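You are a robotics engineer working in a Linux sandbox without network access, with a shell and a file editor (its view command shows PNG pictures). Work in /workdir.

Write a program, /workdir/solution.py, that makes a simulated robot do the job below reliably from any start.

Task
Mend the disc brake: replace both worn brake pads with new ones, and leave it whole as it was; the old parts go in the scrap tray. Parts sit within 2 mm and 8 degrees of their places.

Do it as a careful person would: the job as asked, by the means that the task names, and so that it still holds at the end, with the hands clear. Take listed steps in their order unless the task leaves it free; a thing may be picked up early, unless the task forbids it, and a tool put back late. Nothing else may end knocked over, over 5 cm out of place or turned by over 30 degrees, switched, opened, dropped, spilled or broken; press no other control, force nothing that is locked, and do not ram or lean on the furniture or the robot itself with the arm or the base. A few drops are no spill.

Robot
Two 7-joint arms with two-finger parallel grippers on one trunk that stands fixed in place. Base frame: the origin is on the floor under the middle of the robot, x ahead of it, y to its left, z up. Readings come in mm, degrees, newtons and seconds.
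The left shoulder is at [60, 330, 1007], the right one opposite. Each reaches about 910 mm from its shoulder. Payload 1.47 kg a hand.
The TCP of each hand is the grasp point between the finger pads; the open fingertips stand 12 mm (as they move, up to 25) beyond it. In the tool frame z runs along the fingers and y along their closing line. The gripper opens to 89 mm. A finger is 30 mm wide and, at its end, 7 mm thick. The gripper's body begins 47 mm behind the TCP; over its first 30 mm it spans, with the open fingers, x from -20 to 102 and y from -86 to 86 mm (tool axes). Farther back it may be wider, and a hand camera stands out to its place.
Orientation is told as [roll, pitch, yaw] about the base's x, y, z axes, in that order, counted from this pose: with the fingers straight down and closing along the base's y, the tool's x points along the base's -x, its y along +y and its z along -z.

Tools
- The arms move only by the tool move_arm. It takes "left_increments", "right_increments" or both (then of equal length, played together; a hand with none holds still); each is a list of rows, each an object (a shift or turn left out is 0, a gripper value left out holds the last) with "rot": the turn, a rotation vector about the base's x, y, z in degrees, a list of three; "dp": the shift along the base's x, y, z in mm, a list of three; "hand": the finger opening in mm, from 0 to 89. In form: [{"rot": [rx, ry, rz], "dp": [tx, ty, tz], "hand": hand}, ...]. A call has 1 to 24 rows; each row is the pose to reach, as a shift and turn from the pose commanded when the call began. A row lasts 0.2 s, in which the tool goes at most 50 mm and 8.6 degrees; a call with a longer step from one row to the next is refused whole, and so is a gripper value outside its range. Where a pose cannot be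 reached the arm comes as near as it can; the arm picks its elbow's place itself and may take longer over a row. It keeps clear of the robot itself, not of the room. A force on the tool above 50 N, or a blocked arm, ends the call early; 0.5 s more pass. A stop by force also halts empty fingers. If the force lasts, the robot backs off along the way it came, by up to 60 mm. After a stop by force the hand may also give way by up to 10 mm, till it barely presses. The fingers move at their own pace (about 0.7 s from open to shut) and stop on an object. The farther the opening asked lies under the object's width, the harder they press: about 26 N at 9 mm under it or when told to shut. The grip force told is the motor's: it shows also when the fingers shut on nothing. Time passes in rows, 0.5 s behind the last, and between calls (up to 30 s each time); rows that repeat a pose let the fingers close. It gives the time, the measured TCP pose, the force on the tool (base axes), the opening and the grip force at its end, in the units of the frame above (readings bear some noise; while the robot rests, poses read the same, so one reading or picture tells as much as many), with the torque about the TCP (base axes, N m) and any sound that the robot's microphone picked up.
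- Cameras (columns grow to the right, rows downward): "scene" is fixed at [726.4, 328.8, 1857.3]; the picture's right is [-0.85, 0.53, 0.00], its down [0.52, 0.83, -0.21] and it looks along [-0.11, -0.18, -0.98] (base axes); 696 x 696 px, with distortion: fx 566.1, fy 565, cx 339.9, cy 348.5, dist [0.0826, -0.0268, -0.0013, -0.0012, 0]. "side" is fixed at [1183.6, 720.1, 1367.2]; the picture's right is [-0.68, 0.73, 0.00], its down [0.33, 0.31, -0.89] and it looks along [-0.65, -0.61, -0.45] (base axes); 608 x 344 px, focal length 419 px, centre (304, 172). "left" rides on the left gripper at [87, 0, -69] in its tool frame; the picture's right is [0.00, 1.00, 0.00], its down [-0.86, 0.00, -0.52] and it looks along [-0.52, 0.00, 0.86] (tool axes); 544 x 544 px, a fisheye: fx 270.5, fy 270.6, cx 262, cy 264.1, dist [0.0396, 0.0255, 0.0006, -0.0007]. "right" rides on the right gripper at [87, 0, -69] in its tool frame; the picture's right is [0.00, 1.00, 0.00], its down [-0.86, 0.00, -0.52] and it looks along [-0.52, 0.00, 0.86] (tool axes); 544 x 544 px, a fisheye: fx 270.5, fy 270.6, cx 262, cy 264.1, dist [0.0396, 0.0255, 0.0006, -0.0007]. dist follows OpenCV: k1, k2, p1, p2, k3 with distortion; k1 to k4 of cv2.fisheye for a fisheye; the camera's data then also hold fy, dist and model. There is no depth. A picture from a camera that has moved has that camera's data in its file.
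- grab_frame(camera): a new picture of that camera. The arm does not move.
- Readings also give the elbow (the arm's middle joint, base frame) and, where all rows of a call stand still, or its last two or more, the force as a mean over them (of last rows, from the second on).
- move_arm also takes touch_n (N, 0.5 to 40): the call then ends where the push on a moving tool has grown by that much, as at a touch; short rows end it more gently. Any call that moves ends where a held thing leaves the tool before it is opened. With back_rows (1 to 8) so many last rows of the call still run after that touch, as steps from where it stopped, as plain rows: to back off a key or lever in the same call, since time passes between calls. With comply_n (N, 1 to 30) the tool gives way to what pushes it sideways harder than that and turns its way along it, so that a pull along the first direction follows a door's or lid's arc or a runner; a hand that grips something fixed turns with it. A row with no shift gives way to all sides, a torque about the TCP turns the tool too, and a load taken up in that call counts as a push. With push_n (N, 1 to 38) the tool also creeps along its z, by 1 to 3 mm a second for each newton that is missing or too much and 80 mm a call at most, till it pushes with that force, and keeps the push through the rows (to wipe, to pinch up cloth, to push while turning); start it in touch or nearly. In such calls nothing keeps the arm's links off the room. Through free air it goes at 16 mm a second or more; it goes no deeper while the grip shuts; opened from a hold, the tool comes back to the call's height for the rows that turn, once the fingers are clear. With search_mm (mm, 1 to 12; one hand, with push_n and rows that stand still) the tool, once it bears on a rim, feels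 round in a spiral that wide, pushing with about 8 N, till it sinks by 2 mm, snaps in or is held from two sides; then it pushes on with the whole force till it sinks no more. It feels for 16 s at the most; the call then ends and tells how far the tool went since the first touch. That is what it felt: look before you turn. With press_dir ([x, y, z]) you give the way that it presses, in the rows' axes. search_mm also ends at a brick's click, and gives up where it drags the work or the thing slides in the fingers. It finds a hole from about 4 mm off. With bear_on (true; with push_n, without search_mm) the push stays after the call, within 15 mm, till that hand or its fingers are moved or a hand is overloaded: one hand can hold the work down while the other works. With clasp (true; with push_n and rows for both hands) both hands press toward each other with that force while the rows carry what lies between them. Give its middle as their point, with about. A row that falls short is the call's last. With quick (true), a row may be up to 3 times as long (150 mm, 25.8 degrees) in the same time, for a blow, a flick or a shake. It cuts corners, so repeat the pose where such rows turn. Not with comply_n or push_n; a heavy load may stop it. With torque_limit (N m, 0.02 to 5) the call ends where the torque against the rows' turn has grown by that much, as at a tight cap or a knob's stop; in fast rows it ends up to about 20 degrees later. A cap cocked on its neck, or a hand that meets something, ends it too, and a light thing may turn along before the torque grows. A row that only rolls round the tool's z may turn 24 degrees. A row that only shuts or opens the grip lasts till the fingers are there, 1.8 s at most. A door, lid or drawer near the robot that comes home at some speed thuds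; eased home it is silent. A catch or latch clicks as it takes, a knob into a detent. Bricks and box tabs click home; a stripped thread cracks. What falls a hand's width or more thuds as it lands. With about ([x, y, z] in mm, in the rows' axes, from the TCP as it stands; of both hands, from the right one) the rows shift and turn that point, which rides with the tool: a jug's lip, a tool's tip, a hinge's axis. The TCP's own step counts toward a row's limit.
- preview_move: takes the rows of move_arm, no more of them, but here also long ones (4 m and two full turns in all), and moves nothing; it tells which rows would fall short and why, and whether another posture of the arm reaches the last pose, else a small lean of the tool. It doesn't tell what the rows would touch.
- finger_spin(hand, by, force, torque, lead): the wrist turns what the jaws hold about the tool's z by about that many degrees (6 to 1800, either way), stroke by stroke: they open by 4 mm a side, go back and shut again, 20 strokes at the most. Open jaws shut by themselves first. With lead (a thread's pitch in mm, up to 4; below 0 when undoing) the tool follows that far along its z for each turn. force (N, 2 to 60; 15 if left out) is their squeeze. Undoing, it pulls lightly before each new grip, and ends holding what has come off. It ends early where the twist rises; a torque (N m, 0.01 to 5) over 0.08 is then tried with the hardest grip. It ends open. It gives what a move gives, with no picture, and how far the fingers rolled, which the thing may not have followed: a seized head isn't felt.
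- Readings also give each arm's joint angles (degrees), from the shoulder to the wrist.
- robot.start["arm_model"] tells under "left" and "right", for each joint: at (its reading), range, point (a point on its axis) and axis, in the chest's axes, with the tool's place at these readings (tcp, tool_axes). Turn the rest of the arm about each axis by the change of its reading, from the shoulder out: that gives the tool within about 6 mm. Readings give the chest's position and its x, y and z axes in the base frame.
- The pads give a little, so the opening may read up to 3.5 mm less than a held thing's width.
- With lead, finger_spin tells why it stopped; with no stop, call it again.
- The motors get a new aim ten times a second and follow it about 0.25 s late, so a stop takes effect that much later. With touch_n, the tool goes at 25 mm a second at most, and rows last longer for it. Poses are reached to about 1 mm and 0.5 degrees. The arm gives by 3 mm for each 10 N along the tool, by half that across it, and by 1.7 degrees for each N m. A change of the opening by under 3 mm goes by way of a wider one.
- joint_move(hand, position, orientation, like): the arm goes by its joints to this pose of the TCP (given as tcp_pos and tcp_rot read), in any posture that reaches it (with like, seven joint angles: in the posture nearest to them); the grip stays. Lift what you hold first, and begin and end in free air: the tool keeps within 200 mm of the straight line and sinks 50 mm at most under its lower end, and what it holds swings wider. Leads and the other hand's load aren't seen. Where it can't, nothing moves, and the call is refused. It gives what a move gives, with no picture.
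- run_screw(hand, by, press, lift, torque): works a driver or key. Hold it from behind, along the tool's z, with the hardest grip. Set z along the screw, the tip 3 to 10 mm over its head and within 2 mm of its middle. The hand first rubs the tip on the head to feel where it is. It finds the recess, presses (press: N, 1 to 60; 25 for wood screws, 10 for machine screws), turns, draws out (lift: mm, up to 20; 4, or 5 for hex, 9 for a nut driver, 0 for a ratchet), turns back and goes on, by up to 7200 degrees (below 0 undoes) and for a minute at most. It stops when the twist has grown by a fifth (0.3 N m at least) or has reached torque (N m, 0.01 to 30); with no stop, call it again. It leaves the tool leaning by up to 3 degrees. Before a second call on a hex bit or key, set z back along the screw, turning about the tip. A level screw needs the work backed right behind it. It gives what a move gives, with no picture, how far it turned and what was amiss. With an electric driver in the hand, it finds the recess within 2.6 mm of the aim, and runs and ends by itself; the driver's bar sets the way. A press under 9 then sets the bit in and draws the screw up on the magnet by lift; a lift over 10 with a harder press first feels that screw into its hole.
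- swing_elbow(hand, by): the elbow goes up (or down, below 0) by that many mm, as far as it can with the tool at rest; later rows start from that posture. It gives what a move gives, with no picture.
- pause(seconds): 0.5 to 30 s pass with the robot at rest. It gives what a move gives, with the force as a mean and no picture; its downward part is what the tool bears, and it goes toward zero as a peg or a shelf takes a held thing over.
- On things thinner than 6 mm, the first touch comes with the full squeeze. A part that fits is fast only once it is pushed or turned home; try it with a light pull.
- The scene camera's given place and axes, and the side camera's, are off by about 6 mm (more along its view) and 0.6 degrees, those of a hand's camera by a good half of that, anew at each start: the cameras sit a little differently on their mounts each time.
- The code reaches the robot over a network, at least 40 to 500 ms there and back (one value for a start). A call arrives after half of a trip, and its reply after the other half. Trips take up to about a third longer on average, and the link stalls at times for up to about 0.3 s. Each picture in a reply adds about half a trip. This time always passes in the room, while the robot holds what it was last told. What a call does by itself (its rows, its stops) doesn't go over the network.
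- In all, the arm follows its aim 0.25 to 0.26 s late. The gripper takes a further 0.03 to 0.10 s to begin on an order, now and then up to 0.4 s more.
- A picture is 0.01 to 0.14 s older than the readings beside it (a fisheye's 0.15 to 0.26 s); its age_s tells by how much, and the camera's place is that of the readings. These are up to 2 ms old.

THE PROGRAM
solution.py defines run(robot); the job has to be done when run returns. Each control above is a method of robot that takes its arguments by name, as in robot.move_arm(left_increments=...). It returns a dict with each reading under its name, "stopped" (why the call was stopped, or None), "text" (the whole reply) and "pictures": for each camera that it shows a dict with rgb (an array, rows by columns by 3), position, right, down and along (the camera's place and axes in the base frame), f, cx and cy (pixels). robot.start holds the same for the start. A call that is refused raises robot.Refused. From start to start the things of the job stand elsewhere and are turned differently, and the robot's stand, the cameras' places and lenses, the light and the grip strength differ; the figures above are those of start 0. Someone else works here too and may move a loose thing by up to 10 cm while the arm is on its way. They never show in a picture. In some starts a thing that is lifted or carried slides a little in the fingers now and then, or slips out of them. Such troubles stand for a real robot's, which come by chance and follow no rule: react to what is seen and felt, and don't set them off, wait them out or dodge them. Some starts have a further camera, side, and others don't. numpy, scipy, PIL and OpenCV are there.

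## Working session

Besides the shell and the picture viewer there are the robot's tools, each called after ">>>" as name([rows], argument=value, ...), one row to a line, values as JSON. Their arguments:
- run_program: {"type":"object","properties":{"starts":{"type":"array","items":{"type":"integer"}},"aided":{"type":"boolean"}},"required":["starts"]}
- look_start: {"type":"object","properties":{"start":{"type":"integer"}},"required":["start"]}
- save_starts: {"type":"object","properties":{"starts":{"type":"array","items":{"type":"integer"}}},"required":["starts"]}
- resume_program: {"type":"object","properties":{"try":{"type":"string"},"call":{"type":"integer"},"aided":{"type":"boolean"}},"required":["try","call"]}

Start 0 reads:
t: 0.0
left_tcp_pos: [368.7, 132.1, 1169.7]
left_tcp_rot: [0.0, 0.0, 0.0]
left_contact_force: [-0.7, -0.2, -1.1]
left_wrist_torque: [-0.01, 0.0, -0.02]
left_gripper_width: 88.9
left_gripper_force: 0.1
left_joint angles: [56.3, -19.3, -17.8, 101.7, -5.9, 96.7, -141.3]
left_elbow: [47.3, 382.5, 1299.7]
right_tcp_pos: [372.3, -121.1, 1117.2]
right_tcp_rot: [0.0, 0.0, 0.0]
right_contact_force: [0.2, -0.6, -0.1]
right_wrist_torque: [0.03, 0.01, -0.01]
right_gripper_width: 88.6
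right_gripper_force: 0.1
right_joint angles: [56.5, -20.2, -18.0, 111.3, -6.1, 88.0, -140.2]
right_elbow: [43.6, -386.1, 1301.4]
chest position: [0.2, -0.1, 1007.1]
chest axes: [[1.0, -0.0002, 0.0], [0.0002, 1.0, 0.0], [0.0, 0.0, 1.0]]
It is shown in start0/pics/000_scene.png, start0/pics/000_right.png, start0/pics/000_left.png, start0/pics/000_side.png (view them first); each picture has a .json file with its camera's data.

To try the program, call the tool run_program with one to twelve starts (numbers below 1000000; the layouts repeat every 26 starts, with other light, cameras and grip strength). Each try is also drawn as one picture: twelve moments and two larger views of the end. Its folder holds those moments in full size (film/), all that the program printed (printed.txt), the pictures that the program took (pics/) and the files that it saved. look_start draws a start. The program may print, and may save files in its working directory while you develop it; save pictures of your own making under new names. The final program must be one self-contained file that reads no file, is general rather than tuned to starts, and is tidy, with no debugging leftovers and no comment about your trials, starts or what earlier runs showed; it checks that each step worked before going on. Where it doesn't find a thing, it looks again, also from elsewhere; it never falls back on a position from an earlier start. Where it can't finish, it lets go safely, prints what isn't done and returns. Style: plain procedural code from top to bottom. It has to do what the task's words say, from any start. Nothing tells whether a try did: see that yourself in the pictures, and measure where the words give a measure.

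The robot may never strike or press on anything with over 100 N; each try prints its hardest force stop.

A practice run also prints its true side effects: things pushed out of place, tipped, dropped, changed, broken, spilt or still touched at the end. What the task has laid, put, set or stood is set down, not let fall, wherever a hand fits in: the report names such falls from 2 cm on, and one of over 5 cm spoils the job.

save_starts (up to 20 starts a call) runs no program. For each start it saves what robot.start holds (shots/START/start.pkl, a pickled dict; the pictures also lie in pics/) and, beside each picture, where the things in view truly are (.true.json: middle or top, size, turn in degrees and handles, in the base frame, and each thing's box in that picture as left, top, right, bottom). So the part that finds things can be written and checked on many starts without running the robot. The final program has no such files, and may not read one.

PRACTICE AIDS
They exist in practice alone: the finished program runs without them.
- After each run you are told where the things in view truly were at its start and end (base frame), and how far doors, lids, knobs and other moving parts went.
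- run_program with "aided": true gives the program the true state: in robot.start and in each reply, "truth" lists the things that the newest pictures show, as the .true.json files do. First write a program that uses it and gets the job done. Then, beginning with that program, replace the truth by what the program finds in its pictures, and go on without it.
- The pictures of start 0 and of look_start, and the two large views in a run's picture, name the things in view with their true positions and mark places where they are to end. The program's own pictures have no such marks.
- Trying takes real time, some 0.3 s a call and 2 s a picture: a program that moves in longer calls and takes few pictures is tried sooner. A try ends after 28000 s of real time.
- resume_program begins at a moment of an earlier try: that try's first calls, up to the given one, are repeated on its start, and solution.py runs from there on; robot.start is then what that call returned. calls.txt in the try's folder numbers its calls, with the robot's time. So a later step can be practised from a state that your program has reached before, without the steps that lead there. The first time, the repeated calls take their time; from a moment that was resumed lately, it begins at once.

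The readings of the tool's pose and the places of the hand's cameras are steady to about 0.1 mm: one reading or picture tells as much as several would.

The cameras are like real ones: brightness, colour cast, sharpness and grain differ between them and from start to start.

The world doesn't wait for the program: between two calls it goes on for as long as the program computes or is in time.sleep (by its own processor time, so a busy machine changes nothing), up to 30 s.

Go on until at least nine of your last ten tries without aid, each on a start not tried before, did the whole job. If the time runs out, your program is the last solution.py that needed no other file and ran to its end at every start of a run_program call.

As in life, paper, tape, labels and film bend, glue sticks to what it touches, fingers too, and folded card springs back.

```bash
cd /workdir; ls -laR . | head -50; cat start0/pics/*.json; nproc; free -g; python3 -c "import cv2, scipy, numpy; print(cv2.__version__, scipy.__version__, numpy.__version__)"
```

```text
.:
total 16
drwxr-xr-x  4 agent agent 4096 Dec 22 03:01 .
drwxr-xr-x 22 root  root  4096 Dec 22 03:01 ..
drwxr-xr-x  2 agent agent 4096 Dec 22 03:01 pics
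drwxr-xr-x  3 agent agent 4096 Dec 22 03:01 start0

./pics:
total 8
drwxr-xr-x 2 agent agent 4096 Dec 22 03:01 .
drwxr-xr-x 4 agent agent 4096 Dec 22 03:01 ..

./start0:
total 12
drwxr-xr-x 3 agent agent 4096 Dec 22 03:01 .
drwxr-xr-x 4 agent agent 4096 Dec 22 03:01 ..
drwxr-xr-x 2 agent agent 4096 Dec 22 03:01 pics

./start0/pics:
total 1740
drwxr-xr-x 2 agent agent   4096 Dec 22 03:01 .
drwxr-xr-x 3 agent agent   4096 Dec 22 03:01 ..
-rw-r--r-- 1 agent agent    266 Jan  1  1970 000_left.json
-rw-r--r-- 1 agent agent 364160 Jan  1  1970 000_left.png
-rw-r--r-- 1 agent agent    267 Jan  1  1970 000_right.json
-rw-r--r-- 1 agent agent 360915 Jan  1  1970 000_right.png
-rw-r--r-- 1 agent agent    276 Jan  1  1970 000_scene.json
-rw-r--r-- 1 agent agent 658538 Jan  1  1970 000_scene.png
-rw-r--r-- 1 agent agent    196 Jan  1  1970 000_side.json
-rw-r--r-- 1 agent agent 367255 Jan  1  1970 000_side.png
{"position": [283.3, 132.1, 1238.4], "right": [0.001, 1.0, 0.0009], "down": [0.856, -0.0014, 0.5171], "along": [0.5171, 0.0003, -0.856], "f": 270.5, "cx": 262.0, "cy": 264.1, "fy": 270.6, "dist": [0.0396, 0.0255, 0.0006, -0.0007], "model": "fisheye", "age_s": 0.188}{"position": [285.4, -121.8, 1185.9], "right": [0.0011, 1.0, 0.001], "down": [0.856, -0.0014, 0.5169], "along": [0.5169, 0.0003, -0.856], "f": 270.5, "cx": 262.0, "cy": 264.1, "fy": 270.6, "dist": [0.0396, 0.0255, 0.0006, -0.0007], "model": "fisheye", "age_s": 0.212}{"position": [726.4, 328.8, 1857.3], "right": [-0.8484, 0.5294, 0.0], "down": [0.5177, 0.8296, -0.2091], "along": [-0.1107, -0.1774, -0.9779], "f": 566.1, "cx": 339.9, "cy": 348.5, "fy": 565.0, "dist": [0.0826, -0.0268, -0.0013, -0.0012, 0], "model": "radial", "age_s": 0.031}{"position": [1183.6, 720.1, 1367.2], "right": [-0.6807, 0.7325, 0.0], "down": [0.3327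, 0.3092, -0.8909], "along": [-0.6526, -0.6065, -0.4541], "f": 418.8, "cx": 304.0, "cy": 172.0, "age_s": 0.04}2
               total        used        free      shared  buff/cache   available
Mem:               3           0           3           0           0           3
Swap:              0           0           0
4.12.0 1.16.1 2.3.5
```

View /workdir/start0/pics/000_scene.png

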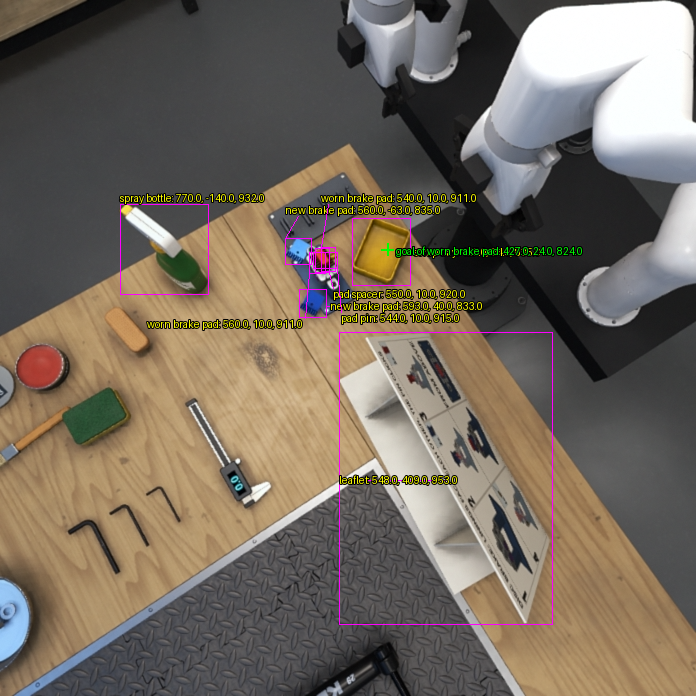

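View /workdir/start0/pics/000_right.png

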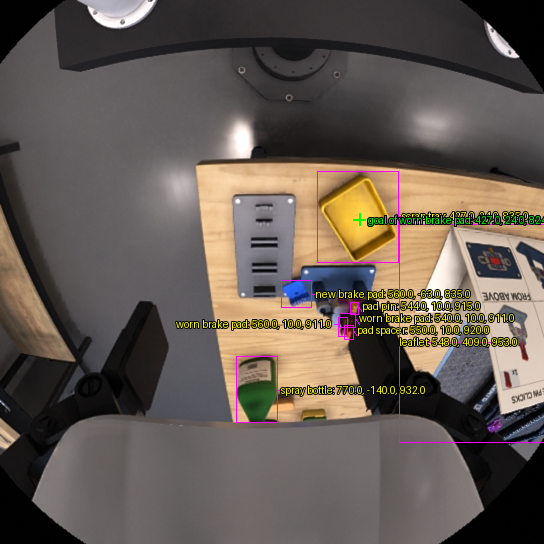

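View /workdir/start0/pics/000_left.png

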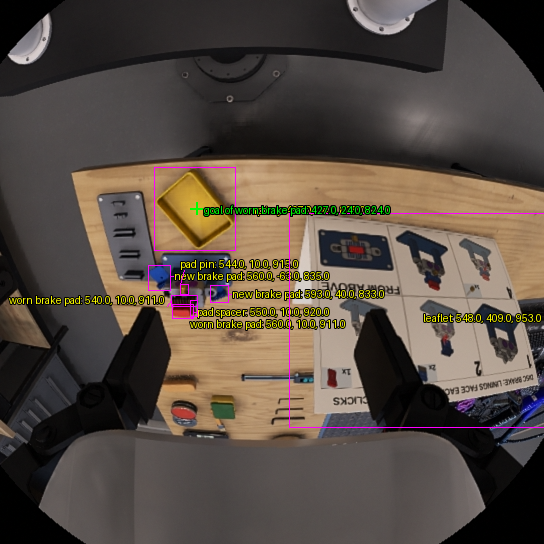

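View /workdir/start0/pics/000_side.png

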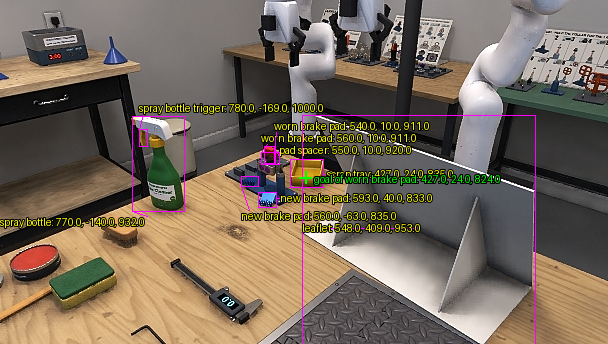

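>>> save_starts(starts=[0,1,2,3,4,5,6,7,8,9,10,11,12,13,14,15,16,17,18,19])

```text
shots/0: start.pkl, pics/000_scene.true.json, pics/000_right.true.json, pics/000_left.true.json, pics/000_side.true.json
shots/1: start.pkl, pics/000_scene.true.json, pics/000_right.true.json, pics/000_left.true.json, pics/000_side.true.json
shots/2: start.pkl, pics/000_scene.true.json, pics/000_right.true.json, pics/000_left.true.json, pics/000_side.true.json
shots/3: start.pkl, pics/000_scene.true.json, pics/000_right.true.json, pics/000_left.true.json, pics/000_side.true.json
shots/4: start.pkl, pics/000_scene.true.json, pics/000_right.true.json, pics/000_left.true.json, pics/000_side.true.json
shots/5: start.pkl, pics/000_scene.true.json, pics/000_right.true.json, pics/000_left.true.json, pics/000_side.true.json
shots/6: start.pkl, pics/000_scene.true.json, pics/000_right.true.json, pics/000_left.true.json, pics/000_side.true.json
shots/7: start.pkl, pics/000_scene.true.json, pics/000_right.true.json, pics/000_left.true.json, pics/000_side.true.json
shots/8: start.pkl, pics/000_scene.true.json, pics/000_right.true.json, pics/000_left.true.json, pics/000_side.true.json
shots/9: start.pkl, pics/000_scene.true.json, pics/000_right.true.json, pics/000_left.true.json, pics/000_side.true.json
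shots/10: start.pkl, pics/000_scene.true.json, pics/000_right.true.json, pics/000_left.true.json, pics/000_side.true.json
shots/11: start.pkl, pics/000_scene.true.json, pics/000_right.true.json, pics/000_left.true.json, pics/000_side.true.json
shots/12: start.pkl, pics/000_scene.true.json, pics/000_right.true.json, pics/000_left.true.json, pics/000_side.true.json
shots/13: start.pkl, pics/000_scene.true.json, pics/000_right.true.json, pics/000_left.true.json, pics/000_side.true.json
shots/14: start.pkl, pics/000_scene.true.json, pics/000_right.true.json, pics/000_left.true.json, pics/000_side.true.json
shots/15: start.pkl, pics/000_scene.true.json, pics/000_right.true.json, pics/000_left.true.json, pics/000_side.true.json
shots/16: start.pkl, pics/000_scene.true.json, pics/000_right.true.json, pics/000_left.true.json, pics/000_side.true.json
shots/17: start.pkl, pics/000_scene.true.json, pics/000_right.true.json, pics/000_left.true.json, pics/000_side.true.json
shots/18: start.pkl, pics/000_scene.true.json, pics/000_right.true.json, pics/000_left.true.json, pics/000_side.true.json
shots/19: start.pkl, pics/000_scene.true.json, pics/000_right.true.json, pics/000_left.true.json, pics/000_side.true.json
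```

```bash
cd /workdir; ls -R shots/0; cat shots/0/pics/000_scene.true.json; echo; python3 -c "
import pickle
s=pickle.load(open('shots/0/start.pkl','rb'))
for k,v in s.items():
    if k=='pictures':
        for c,p in v.items(): print(c,{a:(b if a!='rgb' else b.shape) for a,b in p.items()})
    else: print(k,':',v)
"
```

```text
shots/0:
pics
start.pkl

shots/0/pics:
000_left.json
000_left.png
000_left.true.json
000_right.json
000_right.png
000_right.true.json
000_scene.json
000_scene.png
000_scene.true.json
000_side.json
000_side.png
000_side.true.json
{"time_s": 0.0, "things": [{"name": "pad spacer", "centre": [550.0, 10.0, 920.0], "size": [28.0, 14.0, 52.0], "yaw": -90.0, "tilt": 0, "foot_top_z": [894.0, 946.0], "box": [315, 248, 329, 272]}, {"name": "new brake pad", "centre": [560.0, -63.0, 835.0], "size": [34.0, 14.0, 42.0], "yaw": 117.0, "tilt": 95, "foot_top_z": [826.0, 844.0], "box": [285, 238, 311, 264]}, {"name": "new brake pad", "centre": [593.0, 40.0, 833.0], "size": [34.0, 14.0, 42.0], "yaw": 117.0, "tilt": 113, "foot_top_z": [818.0, 848.0], "box": [299, 289, 326, 317]}, {"name": "pad pin", "centre": [544.0, 10.0, 915.0], "size": [11.0, 11.0, 47.0], "yaw": -90.0, "tilt": 90, "foot_top_z": [909.0, 921.0], "box": [313, 252, 337, 268]}, {"name": "worn brake pad", "centre": [560.0, 10.0, 911.0], "size": [34.0, 13.0, 42.0], "yaw": -90.0, "tilt": 0, "foot_top_z": [890.0, 932.0], "box": [309, 252, 325, 273]}, {"name": "worn brake pad", "centre": [540.0, 10.0, 911.0], "size": [34.0, 13.0, 42.0], "yaw": 90.0, "tilt": 0, "foot_top_z": [890.0, 932.0], "box": [321, 247, 335, 271]}, {"name": "scrap", "top": [427.0, 24.0, 824.0], "size": [104.0, 74.0], "yaw": 36.0}, {"name": "scrap tray", "centre": [427.0, 24.0, 835.0], "size": [110.0, 80.0, 30.0], "yaw": 36.0, "tilt":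 0, "foot_top_z": [820.0, 850.0], "box": [352, 218, 410, 285]}, {"name": "leaflet", "centre": [548.0, 409.0, 953.0], "size": [420.0, 193.0, 265.0], "yaw": -94.0, "tilt": 0, "foot_top_z": [820.0, 1085.0], "box": [339, 332, 552, 624]}, {"name": "spray bottle trigger", "centre": [780.0, -169.0, 1000.0], "handles": [[783.0, -175.0, 995.0]], "moves": "turns", "axis": [0.94, 0.34, 0.0], "pivot": [779.0, -165.0, 1023.0], "now": -0.0, "shut_open": [0.0, 20.0]}, {"name": "spray bottle", "centre": [770.0, -140.0, 932.0], "size": [99.0, 52.0, 225.0], "yaw": 110.0, "tilt": 0, "foot_top_z": [820.0, 1045.0], "box": [120, 204, 208, 294]}]}
stopped : None
text : t: 0.0
left_tcp_pos: [368.7, 132.1, 1169.7]
left_tcp_rot: [0.0, 0.0, 0.0]
left_contact_force: [-0.7, -0.2, -1.1]
left_wrist_torque: [-0.01, 0.0, -0.02]
left_gripper_width: 88.9
left_gripper_force: 0.1
left_joint angles: [56.3, -19.3, -17.8, 101.7, -5.9, 96.7, -141.3]
left_elbow: [47.3, 382.5, 1299.7]
right_tcp_pos: [372.3, -121.1, 1117.2]
right_tcp_rot: [0.0, 0.0, 0.0]
right_contact_force: [0.2, -0.6, -0.1]
right_wrist_torque: [0.03, 0.01, -0.01]
right_gripper_width: 88.6
right_gripper_force: 0.1
right_joint angles: [56.5, -20.2, -18.0, 111.3, -6.1, 88.0, -140.2]
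right_elbow: [43.6, -386.1, 1301.4]
chest position: [0.2, -0.1, 1007.1]
chest axes: [[1.0, -0.0002, 0.0], [0.0002, 1.0, 0.0], [0.0, 0.0, 1.0]]
t : 0.0
left_tcp_pos : [368.7, 132.1, 1169.7]
left_tcp_rot : [0.0, 0.0, 0.0]
left_contact_force : [-0.7, -0.2, -1.1]
left_wrist_torque : [-0.01, 0.0, -0.02]
left_gripper_width : 88.9
left_gripper_force : 0.1
left_joint angles : [56.3, -19.3, -17.8, 101.7, -5.9, 96.7, -141.3]
left_elbow : [47.3, 382.5, 1299.7]
right_tcp_pos : [372.3, -121.1, 1117.2]
right_tcp_rot : [0.0, 0.0, 0.0]
right_contact_force : [0.2, -0.6, -0.1]
right_wrist_torque : [0.03, 0.01, -0.01]
right_gripper_width : 88.6
right_gripper_force : 0.1
right_joint angles : [56.5, -20.2, -18.0, 111.3, -6.1, 88.0, -140.2]
right_elbow : [43.6, -386.1, 1301.4]
chest position : [0.2, -0.1, 1007.1]
chest axes : [[1.0, -0.0002, 0.0], [0.0002, 1.0, 0.0], [0.0, 0.0, 1.0]]
scene {'position': array([ 726.4,  328.8, 1857.3]), 'right': array([-0.8484,  0.5294,  0.    ]), 'down': array([ 0.5177,  0.8296, -0.2091]), 'along': array([-0.1107, -0.1774, -0.9779]), 'f': 566.1, 'cx': 339.9, 'cy': 348.5, 'fy': 565.0, 'dist': array([ 0.0826, -0.0268, -0.0013, -0.0012,  0.    ]), 'model': 'radial', 'age_s': 0.031, 'rgb': (696, 696, 3)}
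right {'position': array([ 285.4, -121.8, 1185.9]), 'right': array([0.0011, 1.    , 0.001 ]), 'down': array([ 0.856 , -0.0014,  0.5169]), 'along': array([ 5.169e-01,  3.000e-04, -8.560e-01]), 'f': 270.5, 'cx': 262.0, 'cy': 264.1, 'fy': 270.6, 'dist': array([ 0.0396,  0.0255,  0.0006, -0.0007]), 'model': 'fisheye', 'age_s': 0.212, 'rgb': (544, 544, 3)}
left {'position': array([ 283.3,  132.1, 1238.4]), 'right': array([1.e-03, 1.e+00, 9.e-04]), 'down': array([ 0.856 , -0.0014,  0.5171]), 'along': array([ 5.171e-01,  3.000e-04, -8.560e-01]), 'f': 270.5, 'cx': 262.0, 'cy': 264.1, 'fy': 270.6, 'dist': array([ 0.0396,  0.0255,  0.0006, -0.0007]), 'model': 'fisheye', 'age_s': 0.188, 'rgb': (544, 544, 3)}
side {'position': array([1183.6,  720.1, 1367.2]), 'right': array([-0.6807,  0.7325,  0.    ]), 'down': array([ 0.3327,  0.3092, -0.8909]), 'along': array([-0.6526, -0.6065, -0.4541]), 'f': 418.8, 'cx': 304.0, 'cy': 172.0, 'age_s': 0.04, 'rgb': (344, 608, 3)}
arm_model : {'left': {'at': [56.26, -19.31, -17.85, 101.73, -5.86, 96.67, -141.34], 'range': [[-175.0, 175.0], [-116.0, 118.0], [-175.0, 175.0], [-3.0, 181.0], [-175.0, 175.0], [-95.0, 178.0], [-175.0, 175.0]], 'point': [[60.0, 330.0, 0.0], [60.0, 330.0, 0.0], [6.2, 410.6, 276.5], [45.8, 380.3, 293.0], [309.3, 179.5, 409.4], [309.3, 179.5, 409.4], [368.6, 132.0, 312.4]], 'axis': [[0.0, 0.0, -1.0], [0.8316, 0.5554, 0.0], [0.1836, -0.2749, -0.9438], [0.6309, 0.7692, -0.1013], [-0.7754, 0.6206, -0.1163], [0.6249, 0.7807, 0.0001], [-0.0001, 0.0, 1.0]], 'slides': [False, False, False, False, False, False, False], 'tcp': [368.7, 132.0, 162.6], 'tool_axes': [[-1.0, 0.0002, -0.0001], [0.0002, 1.0, 0.0], [0.0001, 0.0, -1.0]]}, 'right': {'at': [56.47, -20.18, -17.95, 111.33, -6.1, 87.96, -140.21], 'range': [[-175.0, 175.0], [-116.0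, 118.0], [-175.0, 175.0], [-3.0, 181.0], [-175.0, 175.0], [-95.0, 178.0], [-175.0, 175.0]], 'point': [[60.0, -330.0, 0.0], [60.0, -330.0, 0.0], [4.2, -414.3, 275.0], [43.5, -384.1, 292.2], [314.0, -169.7, 357.0], [314.0, -169.7, 357.0], [372.4, -121.1, 260.0]], 'axis': [[0.0, 0.0, 1.0], [-0.8336, 0.5524, 0.0], [-0.1906, -0.2876, 0.9386], [-0.6332, 0.7667, 0.1063], [0.7681, 0.6393, -0.0357], [-0.6397, 0.7686, 0.0], [0.0, 0.0, -1.0]], 'slides': [False, False, False, False, False, False, False], 'tcp': [372.4, -121.1, 110.2], 'tool_axes': [[-1.0, 0.0002, 0.0], [0.0002, 1.0, 0.0], [0.0, 0.0, -1.0]]}}
```

>>> save_starts(starts=[20,21,22,23,24,25])

```text
shots/20: start.pkl, pics/000_scene.true.json, pics/000_right.true.json, pics/000_left.true.json, pics/000_side.true.json
shots/21: start.pkl, pics/000_scene.true.json, pics/000_right.true.json, pics/000_left.true.json, pics/000_side.true.json
shots/22: start.pkl, pics/000_scene.true.json, pics/000_right.true.json, pics/000_left.true.json, pics/000_side.true.json
shots/23: start.pkl, pics/000_scene.true.json, pics/000_right.true.json, pics/000_left.true.json, pics/000_side.true.json
shots/24: start.pkl, pics/000_scene.true.json, pics/000_right.true.json, pics/000_left.true.json, pics/000_side.true.json
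shots/25: start.pkl, pics/000_scene.true.json, pics/000_right.true.json, pics/000_left.true.json, pics/000_side.true.json
```

```bash
cd /workdir; python3 -c "
import json,glob,pickle
for s in range(26):
    th={}
    allt=[]
    for f in glob.glob(f'shots/{s}/pics/*.true.json'):
        for t in json.load(open(f))['things']:
            t=dict(t); t.pop('box',None)
            if t not in allt: allt.append(t)
    st=pickle.load(open(f'shots/{s}/start.pkl','rb'))
    print('---',s, st['left_tcp_pos'], st['right_tcp_pos'], st['chest position'], st['scene']['position'], [k for k in st if isinstance(st[k],dict) and 'rgb' in st[k]], st['scene']['rgb'].shape, st['left']['rgb'].shape, st['left']['f'], st['left'].get('model'))
    for t in allt:
        if 'trigger' in t['name'] or t['name']=='scrap': continue
        print('  ',t['name'],t.get('centre',t.get('top')),t.get('size'),t.get('yaw'),t.get('tilt'),t.get('foot_top_z'))
"
```

```text
Traceback (most recent call last):
  File "<string>", line 11, in <module>
    print('---',s, st['left_tcp_pos'], st['right_tcp_pos'], st['chest position'], st['scene']['position'], [k for k in st if isinstance(st[k],dict) and 'rgb' in st[k]], st['scene']['rgb'].shape, st['left']['rgb'].shape, st['left']['f'], st['left'].get('model'))
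                                                                                  ~~^^^^^^^^^
KeyError: 'scene'
```

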